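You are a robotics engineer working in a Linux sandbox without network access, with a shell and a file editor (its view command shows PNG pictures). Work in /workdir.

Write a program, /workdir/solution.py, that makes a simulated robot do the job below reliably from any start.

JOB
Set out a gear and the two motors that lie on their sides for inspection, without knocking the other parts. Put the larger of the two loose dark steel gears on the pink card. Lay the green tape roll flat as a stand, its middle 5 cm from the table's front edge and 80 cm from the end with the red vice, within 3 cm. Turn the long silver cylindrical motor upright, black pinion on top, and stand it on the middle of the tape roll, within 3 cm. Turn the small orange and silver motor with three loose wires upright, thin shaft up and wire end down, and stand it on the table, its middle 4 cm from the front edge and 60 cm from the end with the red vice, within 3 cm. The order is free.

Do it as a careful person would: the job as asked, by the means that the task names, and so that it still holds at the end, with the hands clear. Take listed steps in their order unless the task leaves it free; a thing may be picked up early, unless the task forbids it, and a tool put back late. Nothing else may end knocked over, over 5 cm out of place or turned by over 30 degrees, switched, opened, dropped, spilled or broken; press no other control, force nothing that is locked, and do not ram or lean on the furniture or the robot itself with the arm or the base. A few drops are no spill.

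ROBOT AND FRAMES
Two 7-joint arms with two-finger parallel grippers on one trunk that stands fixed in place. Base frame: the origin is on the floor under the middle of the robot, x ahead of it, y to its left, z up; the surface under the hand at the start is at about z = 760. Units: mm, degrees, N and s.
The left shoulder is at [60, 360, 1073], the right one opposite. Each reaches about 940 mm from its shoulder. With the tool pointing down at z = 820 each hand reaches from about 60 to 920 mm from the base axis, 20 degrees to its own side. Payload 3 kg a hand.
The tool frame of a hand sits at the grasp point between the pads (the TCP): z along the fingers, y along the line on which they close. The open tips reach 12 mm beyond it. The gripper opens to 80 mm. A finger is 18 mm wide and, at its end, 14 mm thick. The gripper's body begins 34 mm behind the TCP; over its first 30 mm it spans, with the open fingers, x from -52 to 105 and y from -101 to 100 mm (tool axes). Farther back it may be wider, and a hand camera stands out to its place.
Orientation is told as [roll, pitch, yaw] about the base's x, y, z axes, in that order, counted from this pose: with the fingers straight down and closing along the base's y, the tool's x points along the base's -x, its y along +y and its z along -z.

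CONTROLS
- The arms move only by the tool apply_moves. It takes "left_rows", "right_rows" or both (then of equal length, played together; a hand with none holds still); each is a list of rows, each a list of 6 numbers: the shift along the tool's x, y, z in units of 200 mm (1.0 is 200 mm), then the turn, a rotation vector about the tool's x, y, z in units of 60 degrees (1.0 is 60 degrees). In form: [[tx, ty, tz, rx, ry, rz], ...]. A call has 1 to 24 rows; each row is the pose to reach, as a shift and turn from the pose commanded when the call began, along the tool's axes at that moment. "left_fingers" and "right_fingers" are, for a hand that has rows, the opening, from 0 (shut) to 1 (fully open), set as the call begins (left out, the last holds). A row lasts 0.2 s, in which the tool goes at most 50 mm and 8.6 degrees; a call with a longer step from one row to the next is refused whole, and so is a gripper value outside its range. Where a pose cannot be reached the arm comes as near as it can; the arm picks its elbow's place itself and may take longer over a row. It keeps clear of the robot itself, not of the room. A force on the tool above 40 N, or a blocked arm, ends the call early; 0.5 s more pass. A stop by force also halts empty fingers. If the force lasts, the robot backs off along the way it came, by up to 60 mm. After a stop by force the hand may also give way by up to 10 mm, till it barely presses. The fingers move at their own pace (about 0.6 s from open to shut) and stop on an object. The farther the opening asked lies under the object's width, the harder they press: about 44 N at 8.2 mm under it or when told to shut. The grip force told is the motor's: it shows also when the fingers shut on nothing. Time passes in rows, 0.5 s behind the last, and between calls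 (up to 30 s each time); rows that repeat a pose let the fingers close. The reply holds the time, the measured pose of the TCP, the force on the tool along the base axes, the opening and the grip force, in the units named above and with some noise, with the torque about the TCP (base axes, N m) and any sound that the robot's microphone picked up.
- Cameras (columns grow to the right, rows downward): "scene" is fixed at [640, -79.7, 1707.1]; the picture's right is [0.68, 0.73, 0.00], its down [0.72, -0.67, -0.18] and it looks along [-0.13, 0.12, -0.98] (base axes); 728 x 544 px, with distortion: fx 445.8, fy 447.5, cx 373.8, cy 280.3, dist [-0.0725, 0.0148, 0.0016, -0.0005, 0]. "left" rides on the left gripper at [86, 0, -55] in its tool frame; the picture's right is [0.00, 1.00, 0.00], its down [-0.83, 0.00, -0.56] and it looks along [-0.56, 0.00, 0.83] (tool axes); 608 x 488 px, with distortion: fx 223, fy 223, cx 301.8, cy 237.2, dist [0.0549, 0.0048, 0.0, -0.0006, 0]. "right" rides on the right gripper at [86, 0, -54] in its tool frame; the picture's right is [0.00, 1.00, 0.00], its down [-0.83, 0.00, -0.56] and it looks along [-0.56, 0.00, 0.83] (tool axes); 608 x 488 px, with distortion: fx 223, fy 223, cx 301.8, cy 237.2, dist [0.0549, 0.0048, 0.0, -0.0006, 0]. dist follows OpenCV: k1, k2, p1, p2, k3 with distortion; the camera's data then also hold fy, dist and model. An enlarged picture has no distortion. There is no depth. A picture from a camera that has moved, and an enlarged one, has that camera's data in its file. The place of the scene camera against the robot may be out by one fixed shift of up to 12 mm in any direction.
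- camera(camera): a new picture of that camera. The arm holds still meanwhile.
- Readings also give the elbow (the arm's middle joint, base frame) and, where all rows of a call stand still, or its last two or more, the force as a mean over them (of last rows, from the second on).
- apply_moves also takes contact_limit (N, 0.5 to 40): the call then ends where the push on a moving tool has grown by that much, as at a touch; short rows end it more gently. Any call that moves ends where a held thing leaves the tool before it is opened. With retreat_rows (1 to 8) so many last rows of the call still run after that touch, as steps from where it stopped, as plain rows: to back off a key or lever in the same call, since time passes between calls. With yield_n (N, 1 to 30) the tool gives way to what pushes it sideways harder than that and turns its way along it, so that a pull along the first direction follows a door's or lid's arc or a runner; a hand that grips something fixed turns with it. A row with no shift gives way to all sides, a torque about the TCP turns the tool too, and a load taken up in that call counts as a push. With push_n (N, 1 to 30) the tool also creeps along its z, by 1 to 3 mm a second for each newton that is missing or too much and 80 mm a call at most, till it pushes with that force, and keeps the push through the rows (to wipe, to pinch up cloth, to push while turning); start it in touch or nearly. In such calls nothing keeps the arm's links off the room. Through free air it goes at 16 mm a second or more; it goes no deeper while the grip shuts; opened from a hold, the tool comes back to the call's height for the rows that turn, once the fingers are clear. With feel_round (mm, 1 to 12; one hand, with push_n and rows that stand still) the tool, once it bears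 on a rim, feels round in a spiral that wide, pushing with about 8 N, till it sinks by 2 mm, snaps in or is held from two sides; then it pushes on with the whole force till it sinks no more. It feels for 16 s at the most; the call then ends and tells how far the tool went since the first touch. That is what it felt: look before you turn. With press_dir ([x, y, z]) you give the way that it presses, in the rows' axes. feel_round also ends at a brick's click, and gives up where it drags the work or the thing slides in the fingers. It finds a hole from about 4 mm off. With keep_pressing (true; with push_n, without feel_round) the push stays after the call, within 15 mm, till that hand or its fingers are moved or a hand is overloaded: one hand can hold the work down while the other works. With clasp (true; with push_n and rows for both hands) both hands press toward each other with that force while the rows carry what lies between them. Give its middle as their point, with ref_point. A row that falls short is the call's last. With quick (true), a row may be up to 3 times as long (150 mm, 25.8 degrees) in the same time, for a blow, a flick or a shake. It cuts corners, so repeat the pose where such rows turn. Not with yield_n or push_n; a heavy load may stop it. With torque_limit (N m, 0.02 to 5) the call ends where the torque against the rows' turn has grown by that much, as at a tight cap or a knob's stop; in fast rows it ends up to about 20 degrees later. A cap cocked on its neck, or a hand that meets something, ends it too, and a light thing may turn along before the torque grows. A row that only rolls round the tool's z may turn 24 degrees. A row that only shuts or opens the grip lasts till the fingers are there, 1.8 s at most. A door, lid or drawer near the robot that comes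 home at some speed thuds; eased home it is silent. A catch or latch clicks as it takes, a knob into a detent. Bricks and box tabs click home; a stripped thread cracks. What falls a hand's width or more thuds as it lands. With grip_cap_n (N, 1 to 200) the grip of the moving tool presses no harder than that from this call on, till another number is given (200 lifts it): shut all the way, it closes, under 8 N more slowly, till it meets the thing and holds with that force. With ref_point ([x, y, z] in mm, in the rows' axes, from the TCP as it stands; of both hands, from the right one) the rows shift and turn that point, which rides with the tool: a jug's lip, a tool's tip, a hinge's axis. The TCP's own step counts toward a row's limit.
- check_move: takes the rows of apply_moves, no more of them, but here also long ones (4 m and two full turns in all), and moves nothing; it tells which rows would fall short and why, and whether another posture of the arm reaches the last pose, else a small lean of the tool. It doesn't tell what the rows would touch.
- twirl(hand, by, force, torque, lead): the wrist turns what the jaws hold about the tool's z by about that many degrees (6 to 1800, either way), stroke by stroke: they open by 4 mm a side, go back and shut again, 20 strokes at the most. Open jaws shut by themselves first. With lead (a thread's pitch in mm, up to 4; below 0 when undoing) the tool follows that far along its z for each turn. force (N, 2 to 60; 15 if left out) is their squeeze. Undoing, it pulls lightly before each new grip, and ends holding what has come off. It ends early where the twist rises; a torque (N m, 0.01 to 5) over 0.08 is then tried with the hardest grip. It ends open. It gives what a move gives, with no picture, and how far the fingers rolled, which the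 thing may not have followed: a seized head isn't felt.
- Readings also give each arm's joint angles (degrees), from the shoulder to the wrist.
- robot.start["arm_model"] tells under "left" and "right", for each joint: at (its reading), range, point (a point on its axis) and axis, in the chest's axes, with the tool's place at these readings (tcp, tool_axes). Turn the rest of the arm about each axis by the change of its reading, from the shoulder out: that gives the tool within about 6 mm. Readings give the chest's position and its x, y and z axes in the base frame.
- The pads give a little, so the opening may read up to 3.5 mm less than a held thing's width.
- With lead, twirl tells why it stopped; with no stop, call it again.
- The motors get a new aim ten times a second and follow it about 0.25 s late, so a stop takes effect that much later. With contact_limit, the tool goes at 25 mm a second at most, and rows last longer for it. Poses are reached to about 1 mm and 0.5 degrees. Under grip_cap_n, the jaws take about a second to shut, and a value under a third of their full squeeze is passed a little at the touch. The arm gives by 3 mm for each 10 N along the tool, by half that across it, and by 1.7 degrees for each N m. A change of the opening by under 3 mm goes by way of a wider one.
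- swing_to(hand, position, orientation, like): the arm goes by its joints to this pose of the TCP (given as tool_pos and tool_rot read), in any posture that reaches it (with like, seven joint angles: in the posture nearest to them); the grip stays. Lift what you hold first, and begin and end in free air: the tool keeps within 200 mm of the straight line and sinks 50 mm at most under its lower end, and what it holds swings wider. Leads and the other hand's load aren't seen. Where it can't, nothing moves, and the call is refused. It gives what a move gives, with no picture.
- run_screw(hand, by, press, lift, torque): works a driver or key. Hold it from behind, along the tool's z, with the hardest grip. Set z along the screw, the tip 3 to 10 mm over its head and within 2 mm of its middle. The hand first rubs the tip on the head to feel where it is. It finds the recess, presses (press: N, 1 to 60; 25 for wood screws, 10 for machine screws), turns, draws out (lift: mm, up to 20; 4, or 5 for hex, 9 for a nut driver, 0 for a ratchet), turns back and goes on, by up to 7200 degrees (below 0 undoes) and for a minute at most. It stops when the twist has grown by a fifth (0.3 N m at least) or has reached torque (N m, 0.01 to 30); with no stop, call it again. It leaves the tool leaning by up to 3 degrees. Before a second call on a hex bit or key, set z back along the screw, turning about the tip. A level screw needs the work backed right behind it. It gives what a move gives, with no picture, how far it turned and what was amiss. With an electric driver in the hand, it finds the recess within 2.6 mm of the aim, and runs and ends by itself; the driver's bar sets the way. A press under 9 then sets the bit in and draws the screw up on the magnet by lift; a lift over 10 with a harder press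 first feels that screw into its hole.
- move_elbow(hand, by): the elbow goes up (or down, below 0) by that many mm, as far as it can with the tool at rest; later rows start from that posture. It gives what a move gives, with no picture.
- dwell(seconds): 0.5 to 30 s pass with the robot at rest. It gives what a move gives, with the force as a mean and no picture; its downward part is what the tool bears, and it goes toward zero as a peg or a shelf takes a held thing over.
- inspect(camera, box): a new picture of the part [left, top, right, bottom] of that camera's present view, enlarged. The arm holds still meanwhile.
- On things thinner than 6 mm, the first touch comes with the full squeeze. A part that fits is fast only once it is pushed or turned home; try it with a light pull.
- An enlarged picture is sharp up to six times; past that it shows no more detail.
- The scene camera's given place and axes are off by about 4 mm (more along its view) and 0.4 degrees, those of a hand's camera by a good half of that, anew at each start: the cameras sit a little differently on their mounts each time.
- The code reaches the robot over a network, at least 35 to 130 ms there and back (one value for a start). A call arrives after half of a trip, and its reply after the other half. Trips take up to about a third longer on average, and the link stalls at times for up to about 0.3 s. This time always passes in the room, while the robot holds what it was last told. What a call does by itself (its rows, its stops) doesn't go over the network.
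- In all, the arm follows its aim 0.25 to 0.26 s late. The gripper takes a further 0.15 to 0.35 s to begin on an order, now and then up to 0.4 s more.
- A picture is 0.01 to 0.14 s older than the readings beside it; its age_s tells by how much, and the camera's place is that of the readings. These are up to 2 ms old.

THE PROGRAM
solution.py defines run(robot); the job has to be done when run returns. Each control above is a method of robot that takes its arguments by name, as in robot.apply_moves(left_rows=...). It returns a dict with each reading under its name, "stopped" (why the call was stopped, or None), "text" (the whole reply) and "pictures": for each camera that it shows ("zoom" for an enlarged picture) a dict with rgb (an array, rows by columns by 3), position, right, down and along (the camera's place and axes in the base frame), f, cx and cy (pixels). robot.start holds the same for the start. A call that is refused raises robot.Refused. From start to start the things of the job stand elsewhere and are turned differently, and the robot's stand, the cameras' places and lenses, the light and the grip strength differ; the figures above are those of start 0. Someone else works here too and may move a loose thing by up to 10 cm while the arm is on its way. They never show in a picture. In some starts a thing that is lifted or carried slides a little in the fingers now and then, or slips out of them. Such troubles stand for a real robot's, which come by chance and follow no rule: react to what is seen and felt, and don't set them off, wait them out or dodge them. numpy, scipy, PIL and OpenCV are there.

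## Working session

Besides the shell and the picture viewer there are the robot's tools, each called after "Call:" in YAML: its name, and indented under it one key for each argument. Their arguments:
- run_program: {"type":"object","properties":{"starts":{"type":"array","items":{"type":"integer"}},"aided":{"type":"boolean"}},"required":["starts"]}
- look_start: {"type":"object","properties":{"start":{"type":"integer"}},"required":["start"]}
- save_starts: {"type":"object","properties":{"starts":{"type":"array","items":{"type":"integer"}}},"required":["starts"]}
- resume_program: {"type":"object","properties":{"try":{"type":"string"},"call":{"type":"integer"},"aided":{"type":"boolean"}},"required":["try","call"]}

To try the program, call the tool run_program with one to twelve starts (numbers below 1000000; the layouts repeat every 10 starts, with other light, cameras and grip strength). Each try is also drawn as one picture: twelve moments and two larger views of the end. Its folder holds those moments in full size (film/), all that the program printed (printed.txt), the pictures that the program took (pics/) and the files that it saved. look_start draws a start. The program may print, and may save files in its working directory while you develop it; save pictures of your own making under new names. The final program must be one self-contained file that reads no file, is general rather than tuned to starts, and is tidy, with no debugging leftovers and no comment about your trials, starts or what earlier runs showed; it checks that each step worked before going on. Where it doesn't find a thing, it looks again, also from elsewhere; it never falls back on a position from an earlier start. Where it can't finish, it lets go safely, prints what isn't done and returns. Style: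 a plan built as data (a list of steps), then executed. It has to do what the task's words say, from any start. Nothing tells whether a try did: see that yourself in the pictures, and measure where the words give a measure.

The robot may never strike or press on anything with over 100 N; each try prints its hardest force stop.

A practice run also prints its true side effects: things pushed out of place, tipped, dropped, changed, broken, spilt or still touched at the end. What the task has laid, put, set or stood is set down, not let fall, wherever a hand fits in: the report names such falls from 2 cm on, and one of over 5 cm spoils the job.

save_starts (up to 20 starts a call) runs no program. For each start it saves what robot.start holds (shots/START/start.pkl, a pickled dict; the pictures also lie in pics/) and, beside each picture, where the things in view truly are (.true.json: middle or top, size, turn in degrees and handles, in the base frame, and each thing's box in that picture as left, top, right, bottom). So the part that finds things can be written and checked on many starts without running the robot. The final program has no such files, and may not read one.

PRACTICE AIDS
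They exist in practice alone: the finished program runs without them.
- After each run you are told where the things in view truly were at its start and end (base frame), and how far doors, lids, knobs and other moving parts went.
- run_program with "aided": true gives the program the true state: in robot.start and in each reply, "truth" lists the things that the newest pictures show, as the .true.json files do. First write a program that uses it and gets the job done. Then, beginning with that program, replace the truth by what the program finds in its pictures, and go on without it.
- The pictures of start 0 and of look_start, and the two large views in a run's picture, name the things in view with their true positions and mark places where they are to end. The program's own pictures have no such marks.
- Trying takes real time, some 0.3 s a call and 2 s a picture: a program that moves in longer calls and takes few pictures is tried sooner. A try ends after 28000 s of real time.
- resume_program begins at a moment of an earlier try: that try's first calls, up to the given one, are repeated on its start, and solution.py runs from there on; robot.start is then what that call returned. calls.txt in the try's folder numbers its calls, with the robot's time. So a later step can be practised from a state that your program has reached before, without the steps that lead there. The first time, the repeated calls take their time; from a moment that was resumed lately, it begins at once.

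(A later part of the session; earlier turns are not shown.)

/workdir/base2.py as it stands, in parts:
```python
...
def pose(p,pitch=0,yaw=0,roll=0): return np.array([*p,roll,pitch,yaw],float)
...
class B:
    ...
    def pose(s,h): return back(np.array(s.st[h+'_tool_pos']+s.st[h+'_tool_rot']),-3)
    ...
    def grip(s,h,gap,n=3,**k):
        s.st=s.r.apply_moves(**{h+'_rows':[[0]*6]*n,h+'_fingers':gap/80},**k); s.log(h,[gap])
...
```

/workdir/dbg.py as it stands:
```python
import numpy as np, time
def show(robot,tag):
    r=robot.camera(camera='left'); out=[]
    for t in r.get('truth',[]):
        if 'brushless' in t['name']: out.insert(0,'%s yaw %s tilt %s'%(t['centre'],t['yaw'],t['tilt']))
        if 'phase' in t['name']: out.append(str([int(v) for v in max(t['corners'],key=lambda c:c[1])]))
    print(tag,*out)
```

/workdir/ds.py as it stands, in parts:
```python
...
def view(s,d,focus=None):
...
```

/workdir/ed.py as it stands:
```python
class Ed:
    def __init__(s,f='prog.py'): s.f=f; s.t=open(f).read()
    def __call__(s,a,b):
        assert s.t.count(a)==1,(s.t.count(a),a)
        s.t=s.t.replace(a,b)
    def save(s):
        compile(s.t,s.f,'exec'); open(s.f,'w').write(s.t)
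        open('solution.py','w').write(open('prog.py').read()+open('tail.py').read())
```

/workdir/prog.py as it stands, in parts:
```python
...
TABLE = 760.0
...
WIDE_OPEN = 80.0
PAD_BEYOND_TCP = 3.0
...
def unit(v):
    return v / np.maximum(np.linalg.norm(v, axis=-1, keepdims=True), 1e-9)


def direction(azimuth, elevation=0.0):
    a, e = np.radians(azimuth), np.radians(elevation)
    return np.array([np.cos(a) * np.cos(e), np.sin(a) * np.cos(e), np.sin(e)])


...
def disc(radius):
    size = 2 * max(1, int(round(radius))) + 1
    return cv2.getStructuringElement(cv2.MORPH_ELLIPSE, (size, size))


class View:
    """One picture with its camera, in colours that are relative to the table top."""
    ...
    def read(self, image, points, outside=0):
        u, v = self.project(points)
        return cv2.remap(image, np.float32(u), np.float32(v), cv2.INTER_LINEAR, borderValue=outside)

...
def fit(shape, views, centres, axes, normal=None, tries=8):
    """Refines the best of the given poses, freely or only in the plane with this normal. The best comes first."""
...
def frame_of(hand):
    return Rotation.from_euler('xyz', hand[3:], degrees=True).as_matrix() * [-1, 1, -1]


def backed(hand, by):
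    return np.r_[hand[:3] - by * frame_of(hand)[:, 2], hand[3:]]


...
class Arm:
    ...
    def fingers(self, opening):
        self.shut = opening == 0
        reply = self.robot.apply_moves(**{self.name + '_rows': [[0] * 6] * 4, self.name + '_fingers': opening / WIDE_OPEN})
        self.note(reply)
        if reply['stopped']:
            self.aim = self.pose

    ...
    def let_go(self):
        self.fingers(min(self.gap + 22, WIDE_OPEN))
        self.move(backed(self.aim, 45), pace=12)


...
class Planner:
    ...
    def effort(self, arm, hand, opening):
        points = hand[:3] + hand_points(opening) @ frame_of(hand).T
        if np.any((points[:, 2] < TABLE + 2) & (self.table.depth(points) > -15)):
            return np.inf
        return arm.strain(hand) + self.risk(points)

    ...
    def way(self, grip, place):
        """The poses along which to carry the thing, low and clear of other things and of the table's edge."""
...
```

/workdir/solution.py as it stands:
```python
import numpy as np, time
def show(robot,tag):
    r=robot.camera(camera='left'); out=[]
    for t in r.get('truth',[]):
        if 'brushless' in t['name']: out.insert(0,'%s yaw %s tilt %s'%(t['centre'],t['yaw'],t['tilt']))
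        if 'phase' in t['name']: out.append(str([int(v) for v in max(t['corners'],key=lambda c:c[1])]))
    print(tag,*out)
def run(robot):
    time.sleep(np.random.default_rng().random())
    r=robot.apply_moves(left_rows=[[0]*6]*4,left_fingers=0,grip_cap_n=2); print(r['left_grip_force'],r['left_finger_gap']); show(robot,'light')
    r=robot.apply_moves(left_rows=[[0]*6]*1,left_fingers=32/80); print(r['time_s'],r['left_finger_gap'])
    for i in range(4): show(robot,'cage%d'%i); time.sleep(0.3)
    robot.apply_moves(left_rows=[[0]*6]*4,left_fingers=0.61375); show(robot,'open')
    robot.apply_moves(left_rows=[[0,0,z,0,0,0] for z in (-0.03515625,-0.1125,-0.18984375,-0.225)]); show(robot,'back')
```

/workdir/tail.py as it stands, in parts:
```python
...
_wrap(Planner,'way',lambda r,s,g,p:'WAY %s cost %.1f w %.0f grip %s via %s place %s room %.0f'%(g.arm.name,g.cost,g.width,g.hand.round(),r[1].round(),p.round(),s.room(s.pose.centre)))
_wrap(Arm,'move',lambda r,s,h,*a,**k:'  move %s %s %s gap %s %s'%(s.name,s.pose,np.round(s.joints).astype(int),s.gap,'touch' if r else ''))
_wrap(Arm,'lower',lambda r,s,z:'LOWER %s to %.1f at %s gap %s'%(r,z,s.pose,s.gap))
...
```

Call:
resume_program:
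  try: "015_start62"
  call: 203
  aided: true

```text
start 62: the program ran to its end; ended at 267 s after 11 calls; force stops 0; side effects: none; picture: runs/021_start62/film.png
truly, at the start (base frame, mm): large spur gear middle [557.0, 165.0, 768.0], turned -47.0 degrees; index card middle [778.0, 70.0, 760.0], turned -85.0 degrees; insulating tape middle [666.0, -231.0, 769.0], turned -173.0 degrees; table front strip top [630.0, -200.0, 760.0], turned -90.0 degrees; brushed motor middle [824.0, -81.0, 779.0], turned 91.0 degrees; brushless motor middle [855.0, -18.0, 775.0], turned 177.0 degrees; rubber stamp middle [820.0, 230.0, 794.0], turned -90.0 degrees; motor lead middle [817.0, -244.0, 766.0]; five-way motor plug middle [812.0, -216.0, 764.0], turned -13.0 degrees; hollow-ended pulley middle [838.0, -201.0, 790.0], turned to 0.0 degrees (shut 0.0, open 360.0); pinion middle [843.0, -279.0, 790.0], turned to -0.0 degrees (shut 0.0, open 360.0); brass-pinion round stepper motor middle [842.0, -278.0, 771.0], turned -146.0 degrees; ferrite-lead round stepper motor middle [840.0, -201.0, 770.0], turned -91.0 degrees; phase wire middle [817.0, -10.0, 765.0]; phase wire middle [817.0, -15.0, 766.0]; phase wire middle [817.0, -20.0, 767.0]
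truly, at the end (base frame, mm): large spur gear middle [778.0, 69.0, 768.0], turned -56.0 degrees; index card middle [778.0, 70.0, 760.0], turned -85.0 degrees; insulating tape middle [557.0, -121.0, 769.0], turned -168.0 degrees; table front strip top [630.0, -200.0, 760.0], turned -90.0 degrees; brushed motor middle [641.0, -290.0, 779.0], turned 90.0 degrees; brushless motor middle [547.0, 78.0, 764.0], turned 133.0 degrees; motor bell middle [547.0, 78.0, 782.0], turned to 1.9 degrees (shut 0.0, open 360.0); phase wire middle [529.0, 113.0, 770.0]; phase wire middle [528.0, 112.0, 766.0]; phase wire middle [527.0, 112.0, 763.0]; rubber stamp middle [820.0, 230.0, 794.0], turned -90.0 degrees; six-pin plug middle [868.0, -39.0, 764.0], turned -29.0 degrees; pinion middle [678.0, -290.0, 779.0], turned to -0.0 degrees (shut 0.0, open 360.0); motor lead middle [878.0, -23.0, 764.0]; five-way motor plug middle [812.0, -216.0, 764.0], turned -13.0 degrees; hollow-ended pulley middle [838.0, -201.0, 790.0], turned to 0.0 degrees (shut 0.0, open 360.0)
truly, parts that move: hollow-ended pulley turns from 0 (shut) to 360 (open) degrees: 0 at the start, 0 to 0 on the way, 0 at the end; pinion turns from 0 (shut) to 360 (open) degrees: -0 at the start, -0 to -0 on the way, -0 at the end; motor bell turns from 0 (shut) to 360 (open) degrees: 2 at the start, 1.9 to 2 on the way, 1.9 at the end; large flanged pulley turns from 0 (shut) to 360 (open) degrees: 0 at the start, 0 to 0 on the way, 0 at the end
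3.9 27.8
light [547.0, 79.0, 765.0] yaw 130.0 tilt 2 [516, 138, 774] [516, 137, 765] [516, 137, 756]
262.6 31.8
cage0 [547.0, 78.0, 764.0] yaw 133.0 tilt 0 [513, 135, 774] [513, 135, 766] [514, 136, 763]
cage1 [547.0, 78.0, 764.0] yaw 133.0 tilt 0 [513, 135, 774] [513, 135, 766] [514, 136, 763]
cage2 [547.0, 78.0, 764.0] yaw 133.0 tilt 0 [513, 135, 774] [513, 135, 766] [514, 136, 763]
cage3 [547.0, 78.0, 764.0] yaw 133.0 tilt 0 [513, 135, 774] [513, 135, 766] [514, 136, 763]
open [547.0, 78.0, 764.0] yaw 133.0 tilt 0 [513, 135, 774] [513, 135, 766] [514, 136, 763]
back [547.0, 78.0, 764.0] yaw 133.0 tilt 0 [513, 135, 774] [513, 135, 766] [514, 136, 763]
```

```bash
cd /workdir && cat dbg.py > solution.py; cat >> solution.py <<'E'
def run(robot):
    r=robot.apply_moves(left_rows=[[0]*6]*4,left_fingers=32/80); show(robot,'cage')
    robot.apply_moves(left_rows=[[0]*6]*4,left_fingers=0.61375); show(robot,'open')
    robot.apply_moves(left_rows=[[0,0,z,0,0,0] for z in (-0.03515625,-0.1125,-0.18984375,-0.225)]); show(robot,'back')
E
grep -n "LOWER\|INHAND" runs/015_start63/log.txt runs/011_start31/log.txt runs/014_start57/log.txt | cut -c1-150
```

```text
runs/015_start63/log.txt:98: 102.3 #88 LOWER True to 766.0 at [729.6  92.5 772.2  -0.2   0.1 -59.9] gap 50.6
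runs/015_start63/log.txt:147: 150.7 #128 LOWER True to 766.0 at [ 506.5 -124.2  783.7    0.1    0.2   30. ] gap 60.2
runs/015_start63/log.txt:199: 199.6 #168 LOWER True to 772.5 at [ 619.9 -227.5  790.6   -0.2  -18.     0. ] gap 36.4
runs/015_start63/log.txt:296: 321.9 #254 INHAND [494.9  76.8 797. ] az 42 el 84 s 0.54 expected [494.4  76.5 801.9] az 108 el 90 s 0.00
runs/015_start63/log.txt:299: 327.2 #256 LOWER True to 778.1 at [496.5  72.7 786.6  -0.2 -50.7  40.2] gap 27.5
runs/015_start63/log.txt:355: 406.8 #307 INHAND [ 508.  -123.9  805.9] az -40 el 89 s 0.53 expected [ 506.8 -122.9  811.9] az -40 el 90 s 0.00
runs/015_start63/log.txt:357: 406.8 #307 INHAND [ 505.4 -122.2  768. ] az -40 el 90 s 0.62 expected [ 506.7 -123.3  769.5] az 2 el 90 s 0.75
runs/015_start63/log.txt:360: 410.7 #309 LOWER True to 806.6 at [ 502.1 -120.6  814.3    0.   -45.9  -40.1] gap 36.8
runs/011_start31/log.txt:55:  60.1 #55 LOWER True to 766.0 at [772.2  59.2 772.9   0.1 -12.1  10.2] gap 50.9
runs/011_start31/log.txt:128: 131.4 #119 LOWER True to 766.0 at [ 559.8 -173.9  772.8    0.2   -0.3   19.9] gap 60.3
runs/011_start31/log.txt:180: 181.4 #159 LOWER True to 772.5 at [ 618.  -328.6  778.5   -0.1  -15.9   -0.3] gap 36.8
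runs/011_start31/log.txt:228: 231.9 #197 LOWER True to 771.0 at [640.  131.  776.9   0.  -28.1 -44.8] gap 47.7
runs/011_start31/log.txt:257: 274.3 #226 INHAND [547.   28.9 800.2] az 17 el 86 s 0.55 expected [547.4  29.1 800.8] az -69 el 90 s 0.00
runs/011_start31/log.txt:259: 278.8 #227 LOWER True to 773.5 at [546.5  25.9 782.8   0.  -45.   20.4] gap 27.0
runs/011_start31/log.txt:316: 347.5 #278 INHAND [ 562.7 -176.5  817.6] az 150 el 89 s 0.52 expected [ 561.4 -175.7  817.9] az 60 el 90 s 0.00
runs/011_start31/log.txt:319: 351.6 #280 LOWER True to 800.7 at [ 557.9 -174.   807.2   -0.2  -44.5  -30. ] gap 36.7
runs/014_start57/log.txt:100: 103.0 #90 LOWER True to 766.0 at [669.5  71.8 773.5  -0.2   0.2  40. ] gap 50.3
runs/014_start57/log.txt:154: 161.3 #134 LOWER True to 766.0 at [ 454.8 -172.3  774.4    0.    -0.2  -60.1] gap 61.4
runs/014_start57/log.txt:207: 219.7 #175 LOWER True to 772.5 at [ 560.1 -308.1  779.    -0.2  -18.1    0.3] gap 36.7
runs/014_start57/log.txt:256: 277.1 #214 LOWER True to 771.0 at [580.9 -70.6 778.   -0.2 -18.1 -74.7] gap 47.8
runs/014_start57/log.txt:285: 319.0 #243 INHAND [445.7  28.2 802.2] az -27 el 86 s 0.61 expected [443.9  28.9 803.7] az -122 el 90 s 0.00
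runs/014_start57/log.txt:289: 324.6 #245 LOWER True to 771.0 at [441.9  28.9 781.3   0.  -44.8 -19.6] gap 27.2
runs/014_start57/log.txt:341: 395.9 #292 INHAND [ 455.9 -173.9  818.8] az -18 el 90 s 0.55 expected [ 455.4 -173.3  817.2] az 8 el 90 s 0.00
runs/014_start57/log.txt:343: 395.9 #292 INHAND [ 454.7 -172.9  769.9] az 123 el 90 s 0.68 expected [ 453.9 -172.1  769.5] az -2 el 90 s 0.80
runs/014_start57/log.txt:346: 400.0 #294 LOWER True to 797.4 at [ 454.5 -172.5  804.1    0.3  -45.2  -50.1] gap 36.9
```

Call:
resume_program:
  try: "015_start62"
  call: 203
  aided: true

```text
start 62: the program ran to its end; ended at 264 s after 6 calls; force stops 0; side effects: none; picture: runs/022_start62/film.png
truly, at the start (base frame, mm): large spur gear middle [557.0, 165.0, 768.0], turned -47.0 degrees; index card middle [778.0, 70.0, 760.0], turned -85.0 degrees; insulating tape middle [666.0, -231.0, 769.0], turned -173.0 degrees; table front strip top [630.0, -200.0, 760.0], turned -90.0 degrees; brushed motor middle [824.0, -81.0, 779.0], turned 91.0 degrees; brushless motor middle [855.0, -18.0, 775.0], turned 177.0 degrees; rubber stamp middle [820.0, 230.0, 794.0], turned -90.0 degrees; motor lead middle [817.0, -244.0, 766.0]; five-way motor plug middle [812.0, -216.0, 764.0], turned -13.0 degrees; hollow-ended pulley middle [838.0, -201.0, 790.0], turned to 0.0 degrees (shut 0.0, open 360.0); pinion middle [843.0, -279.0, 790.0], turned to -0.0 degrees (shut 0.0, open 360.0); brass-pinion round stepper motor middle [842.0, -278.0, 771.0], turned -146.0 degrees; ferrite-lead round stepper motor middle [840.0, -201.0, 770.0], turned -91.0 degrees; phase wire middle [817.0, -10.0, 765.0]; phase wire middle [817.0, -15.0, 766.0]; phase wire middle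 [817.0, -20.0, 767.0]
truly, at the end (base frame, mm): large spur gear middle [778.0, 69.0, 768.0], turned -56.0 degrees; index card middle [778.0, 70.0, 760.0], turned -85.0 degrees; insulating tape middle [557.0, -121.0, 769.0], turned -168.0 degrees; table front strip top [630.0, -200.0, 760.0], turned -90.0 degrees; brushed motor middle [641.0, -290.0, 779.0], turned 90.0 degrees; brushless motor middle [546.0, 79.0, 764.0], turned 135.0 degrees; motor bell middle [546.0, 79.0, 782.0], turned to 1.3 degrees (shut 0.0, open 360.0); phase wire middle [527.0, 113.0, 770.0]; phase wire middle [526.0, 113.0, 766.0]; phase wire middle [525.0, 112.0, 763.0]; rubber stamp middle [820.0, 230.0, 794.0], turned -90.0 degrees; six-pin plug middle [868.0, -39.0, 764.0], turned -29.0 degrees; pinion middle [678.0, -290.0, 779.0], turned to -0.0 degrees (shut 0.0, open 360.0); motor lead middle [878.0, -23.0, 764.0]; five-way motor plug middle [812.0, -216.0, 764.0], turned -13.0 degrees; hollow-ended pulley middle [838.0, -201.0, 790.0], turned to 0.0 degrees (shut 0.0, open 360.0)
truly, parts that move: hollow-ended pulley turns from 0 (shut) to 360 (open) degrees: 0 at the start, 0 to 0 on the way, 0 at the end; pinion turns from 0 (shut) to 360 (open) degrees: -0 at the start, -0 to -0 on the way, -0 at the end; motor bell turns from 0 (shut) to 360 (open) degrees: 2 at the start, 1.3 to 2 on the way, 1.3 at the end; large flanged pulley turns from 0 (shut) to 360 (open) degrees: 0 at the start, 0 to 0 on the way, 0 at the end
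cage [546.0, 79.0, 764.0] yaw 135.0 tilt 0 [510, 135, 774] [511, 135, 766] [511, 136, 763]
open [546.0, 79.0, 764.0] yaw 135.0 tilt 0 [510, 135, 774] [511, 135, 766] [511, 136, 763]
back [546.0, 79.0, 764.0] yaw 135.0 tilt 0 [510, 135, 774] [511, 135, 766] [511, 136, 763]
```

Call:
resume_program:
  try: "015_start66"
  call: 204
  aided: true

```text
start 66: the program ran to its end; ended at 279 s after 6 calls; force stops 0; side effects: none; picture: runs/023_start66/film.png
truly, at the start (base frame, mm): large spur gear middle [513.0, 137.0, 768.0], turned 73.0 degrees; index card middle [670.0, 170.0, 760.0], turned -90.0 degrees; insulating tape middle [499.0, -16.0, 769.0], turned 144.0 degrees; table front strip top [530.0, -150.0, 760.0], turned -90.0 degrees; brushed motor middle [724.0, -31.0, 779.0], turned 91.0 degrees; brushless motor middle [755.0, 32.0, 775.0], turned 177.0 degrees; hollow-ended pulley middle [738.0, -151.0, 790.0], turned to 0.0 degrees (shut 0.0, open 360.0); pinion middle [743.0, -229.0, 790.0], turned to -0.0 degrees (shut 0.0, open 360.0); motor lead middle [717.0, -194.0, 766.0]; five-way motor plug middle [712.0, -166.0, 764.0], turned -13.0 degrees; ferrite-lead round stepper motor middle [740.0, -151.0, 770.0], turned -91.0 degrees; brass-pinion round stepper motor middle [742.0, -227.0, 771.0], turned -146.0 degrees; pinion middle [803.0, -168.0, 787.0], turned to -0.0 degrees (shut 0.0, open 360.0); motor lead middle [771.0, -145.0, 771.0]; pinion middle [792.0, -241.0, 784.0], turned to -0.0 degrees (shut 0.0, open 360.0); end-stop lead middle [797.0, -237.0, 782.0]
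truly, at the end (base frame, mm): large spur gear middle [669.0, 170.0, 768.0], turned 48.0 degrees; index card middle [670.0, 170.0, 760.0], turned -90.0 degrees; insulating tape middle [456.0, -74.0, 769.0], turned 139.0 degrees; table front strip top [530.0, -150.0, 760.0], turned -90.0 degrees; brushed motor middle [561.0, -211.0, 779.0], turned 91.0 degrees; brushless motor middle [447.0, 124.0, 764.0], turned 134.0 degrees; motor bell middle [447.0, 124.0, 782.0], turned to 0.7 degrees (shut 0.0, open 360.0); phase wire middle [428.0, 159.0, 770.0]; phase wire middle [428.0, 158.0, 766.0]; phase wire middle [427.0, 157.0, 763.0]; tester power key middle [714.0, -650.0, 814.0], slid to -0.0 (shut 0.0, open 2.0); tester speed dial middle [745.0, -660.0, 821.0], turned to 0.0 degrees (shut 0.0, open 120.0); rubber stamp middle [720.0, 280.0, 794.0], turned -90.0 degrees; tester run key middle [714.0, -681.0, 814.0], slid to -0.0 (shut 0.0, open 2.0); pinion middle [598.0, -210.0, 779.0], turned to -0.0 degrees (shut 0.0, open 360.0); six-pin plug middle [768.0, 11.0, 764.0], turned -29.0 degrees
truly, parts that move: hollow-ended pulley turns from 0 (shut) to 360 (open) degrees: 0 at the start, 0 to 0 on the way, 0 at the end; pinion turns from 0 (shut) to 360 (open) degrees: -0 at the start, -0 to -0 on the way, -0 at the end; pinion turns from 0 (shut) to 360 (open) degrees: -0 at the start, -0 to -0 on the way, -0 at the end; pinion turns from 0 (shut) to 360 (open) degrees: -0 at the start, -0 to -0 on the way, -0 at the end; parts scale tare button slides from 0 (shut) to 2 (open) mm: -0 at the start, -0 to -0 on the way, -0 at the end; motor bell turns from 0 (shut) to 360 (open) degrees: 0.1 at the start, 0.1 to 1.6 on the way, 0.7 at the end; pinion turns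 from 0 (shut) to 360 (open) degrees: -0 at the start, -0 to -0 on the way, -0 at the end; large flanged pulley turns from 0 (shut) to 360 (open) degrees: 0 at the start, 0 to 0 on the way, 0 at the end
cage [447.0, 124.0, 764.0] yaw 134.0 tilt 0 [412, 180, 774] [413, 181, 766] [412, 181, 763]
open [447.0, 124.0, 764.0] yaw 134.0 tilt 0 [412, 180, 774] [413, 181, 766] [412, 181, 763]
back [447.0, 124.0, 764.0] yaw 134.0 tilt 0 [412, 180, 774] [413, 181, 766] [412, 181, 763]
```

```bash
cd /workdir && cp prog.py prog015.py && sed -i 's/np.round(s.joints).astype(int)/round(s.twist)/' tail.py && python - <<'E'
from ed import Ed
r=Ed()
r('''    def let_go(self):
        self.fingers(min(self.gap + 22, WIDE_OPEN))
''','''    def let_go(self):
        """Opens only a little at first, so that a thing with springy wires comes to rest between the pads."""
        for wider in (5, 17):
            self.fingers(min(self.gap + wider, WIDE_OPEN))
''')
r('''        cos = np.minimum(radius / eye[:, :1], 1)
''','''        cos = np.minimum(radius / eye[:, :1], 1)
        sin = np.sqrt(1 - cos ** 2)
''')
r('sign * radius * np.sqrt(1 - cos ** 2), places','sign * radius * sin, places')
r('''    pink = cv2.morphologyEx(cv2.morphologyEx(pink, cv2.MORPH_CLOSE, disc(2)), cv2.MORPH_OPEN, disc(2))
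    patches = cv2.findContours(cv2.morphologyEx(pink, cv2.MORPH_CLOSE, disc(16)), cv2.RETR_EXTERNAL, cv2.CHAIN_APPROX_SIMPLE)[0]
''','''    for operation, radius in ((cv2.MORPH_CLOSE, 2), (cv2.MORPH_OPEN, 2), (cv2.MORPH_CLOSE, 16)):
        pink = cv2.morphologyEx(pink, operation, disc(radius))
    patches = cv2.findContours(pink, cv2.RETR_EXTERNAL, cv2.CHAIN_APPROX_SIMPLE)[0]
''')
r('''    lines = [((x, 0, TABLE), direction(90 + turn)) for x in np.arange(280, 650, 1.5) for turn in np.arange(-10, 10.1, 0.25)]
''','''    lines = [((x, 0, TABLE), direction(90 + turn))
             for x in np.arange(280, 650, 1.5) for turn in np.arange(-10, 10.1, 0.25)]
''')
r('''        return View(self.robot.inspect(camera=self.name, box=box)['pictures']['zoom'], focus, self.tint, frame @ self.error)
''','''        picture = self.robot.inspect(camera=self.name, box=box)['pictures']['zoom']
        return View(picture, focus, self.tint, frame @ self.error)
''')
r('''        self.joints = reply[self.name + '_joint angles']
        self.twist = max(abs(self.joints[2]), abs(self.joints[4]))
''','''        joints = reply[self.name + '_joint angles']
        self.twist = max(abs(joints[2]), abs(joints[4]))
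''')
r('''        return {self.name + '_rows': [
            np.r_[frame.T @ (backed(hand, PAD_BEYOND_TCP) - start)[:3] / 200,
                  Rotation.from_matrix(frame.T @ frame_of(hand)).as_rotvec(degrees=True) / 60].tolist() for hand in hands]}
''','''        shifts = [frame.T @ (backed(hand, PAD_BEYOND_TCP) - start)[:3] / 200 for hand in hands]
        turns = [Rotation.from_matrix(frame.T @ frame_of(hand)).as_rotvec(degrees=True) / 60 for hand in hands]
        return {self.name + '_rows': np.hstack([shifts, turns]).tolist()}
''')
r('''            self.aim = self.aim + way * np.clip((self.pose - self.aim)[:3] @ way[:3] / (way[:3] @ way[:3] + 1e-9), 0, 1)
''','''            share = (self.pose - self.aim)[:3] @ way[:3] / (way[:3] @ way[:3] + 1e-9)
            self.aim = self.aim + way * np.clip(share, 0, 1)
''')
r('''        reply = self.robot.apply_moves(**{self.name + '_rows': [[0] * 6] * 4, self.name + '_fingers': opening / WIDE_OPEN})
''','''        orders = {self.name + '_rows': [[0] * 6] * 4, self.name + '_fingers': opening / WIDE_OPEN}
        reply = self.robot.apply_moves(**orders)
''')
r('''    fingers = [(x, side * (opening / 2 + y), z) for side in (1, -1) for x in (-8, 8) for y, z in ((1, 6), (14, 6), (26, -26))]
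''','''    fingers = [(x, side * (opening / 2 + y), z)
               for side in (1, -1) for x in (-8, 8) for y, z in ((1, 6), (14, 6), (26, -26))]
''')
r('''            ways = [(pitch, pose.azimuth + turn, width) for pitch in (-12, -18, -24, -28, -32) for turn, width in widths.items()]
''','''            ways = [(pitch, pose.azimuth + turn, width)
                    for pitch in (-12, -18, -24, -28, -32) for turn, width in widths.items()]
''')
r('''            grip.cost = self.effort(grip.arm, grip.hand, grip.opening) + (min(grip.hand[4], 0) / 20) ** 2 + 50 * askew ** 2
''','''            outward = min(grip.hand[4], 0) / 20
            grip.cost = self.effort(grip.arm, grip.hand, grip.opening) + outward ** 2 + 50 * askew ** 2
''')
r('''            camera.tint = np.nanmedian([view.read(view.tone, top, (np.nan,) * 3) + view.tint for view in own], (0, 1, 2))
''','''            tones = [view.read(view.tone, top, (np.nan,) * 3) + view.tint for view in own]
            camera.tint = np.nanmedian(tones, (0, 1, 2))
''')
r('''        return fit(shape, [view], np.repeat(centres, len(axes), 0), unit(np.tile(axes, (len(centres), 1))), frame[:, 1])[0]
''','''        centres, axes = np.array(list(product(centres, axes))).transpose(1, 0, 2)
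        return fit(shape, [view], centres, unit(axes), frame[:, 1])[0]
''')
r('''                options = [other for other in options if other.grip.arm is not arm or abs(other.place - place).max() > 8]
''','''                options = [other for other in options
                           if other.grip.arm is not arm or abs(other.place - place).max() > 8]
''')
r.save()
E
awk 'length>120{print FNR": "length}' prog.py; python -m pyflakes prog.py 2>&1 | head; cp prog.py solution.py; grep -n "open(\|pickle\|print(" solution.py
```

```text
python3.13: No module named pyflakes
1078:                print(f'{step.text}: {trouble}')
1100:        print(f'Stopped early: {error!r}')
1105:    print('\n'.join(f'Not done: {step.text}' for step in PLAN if not job.done.get(step)) or 'All steps are done.')
```

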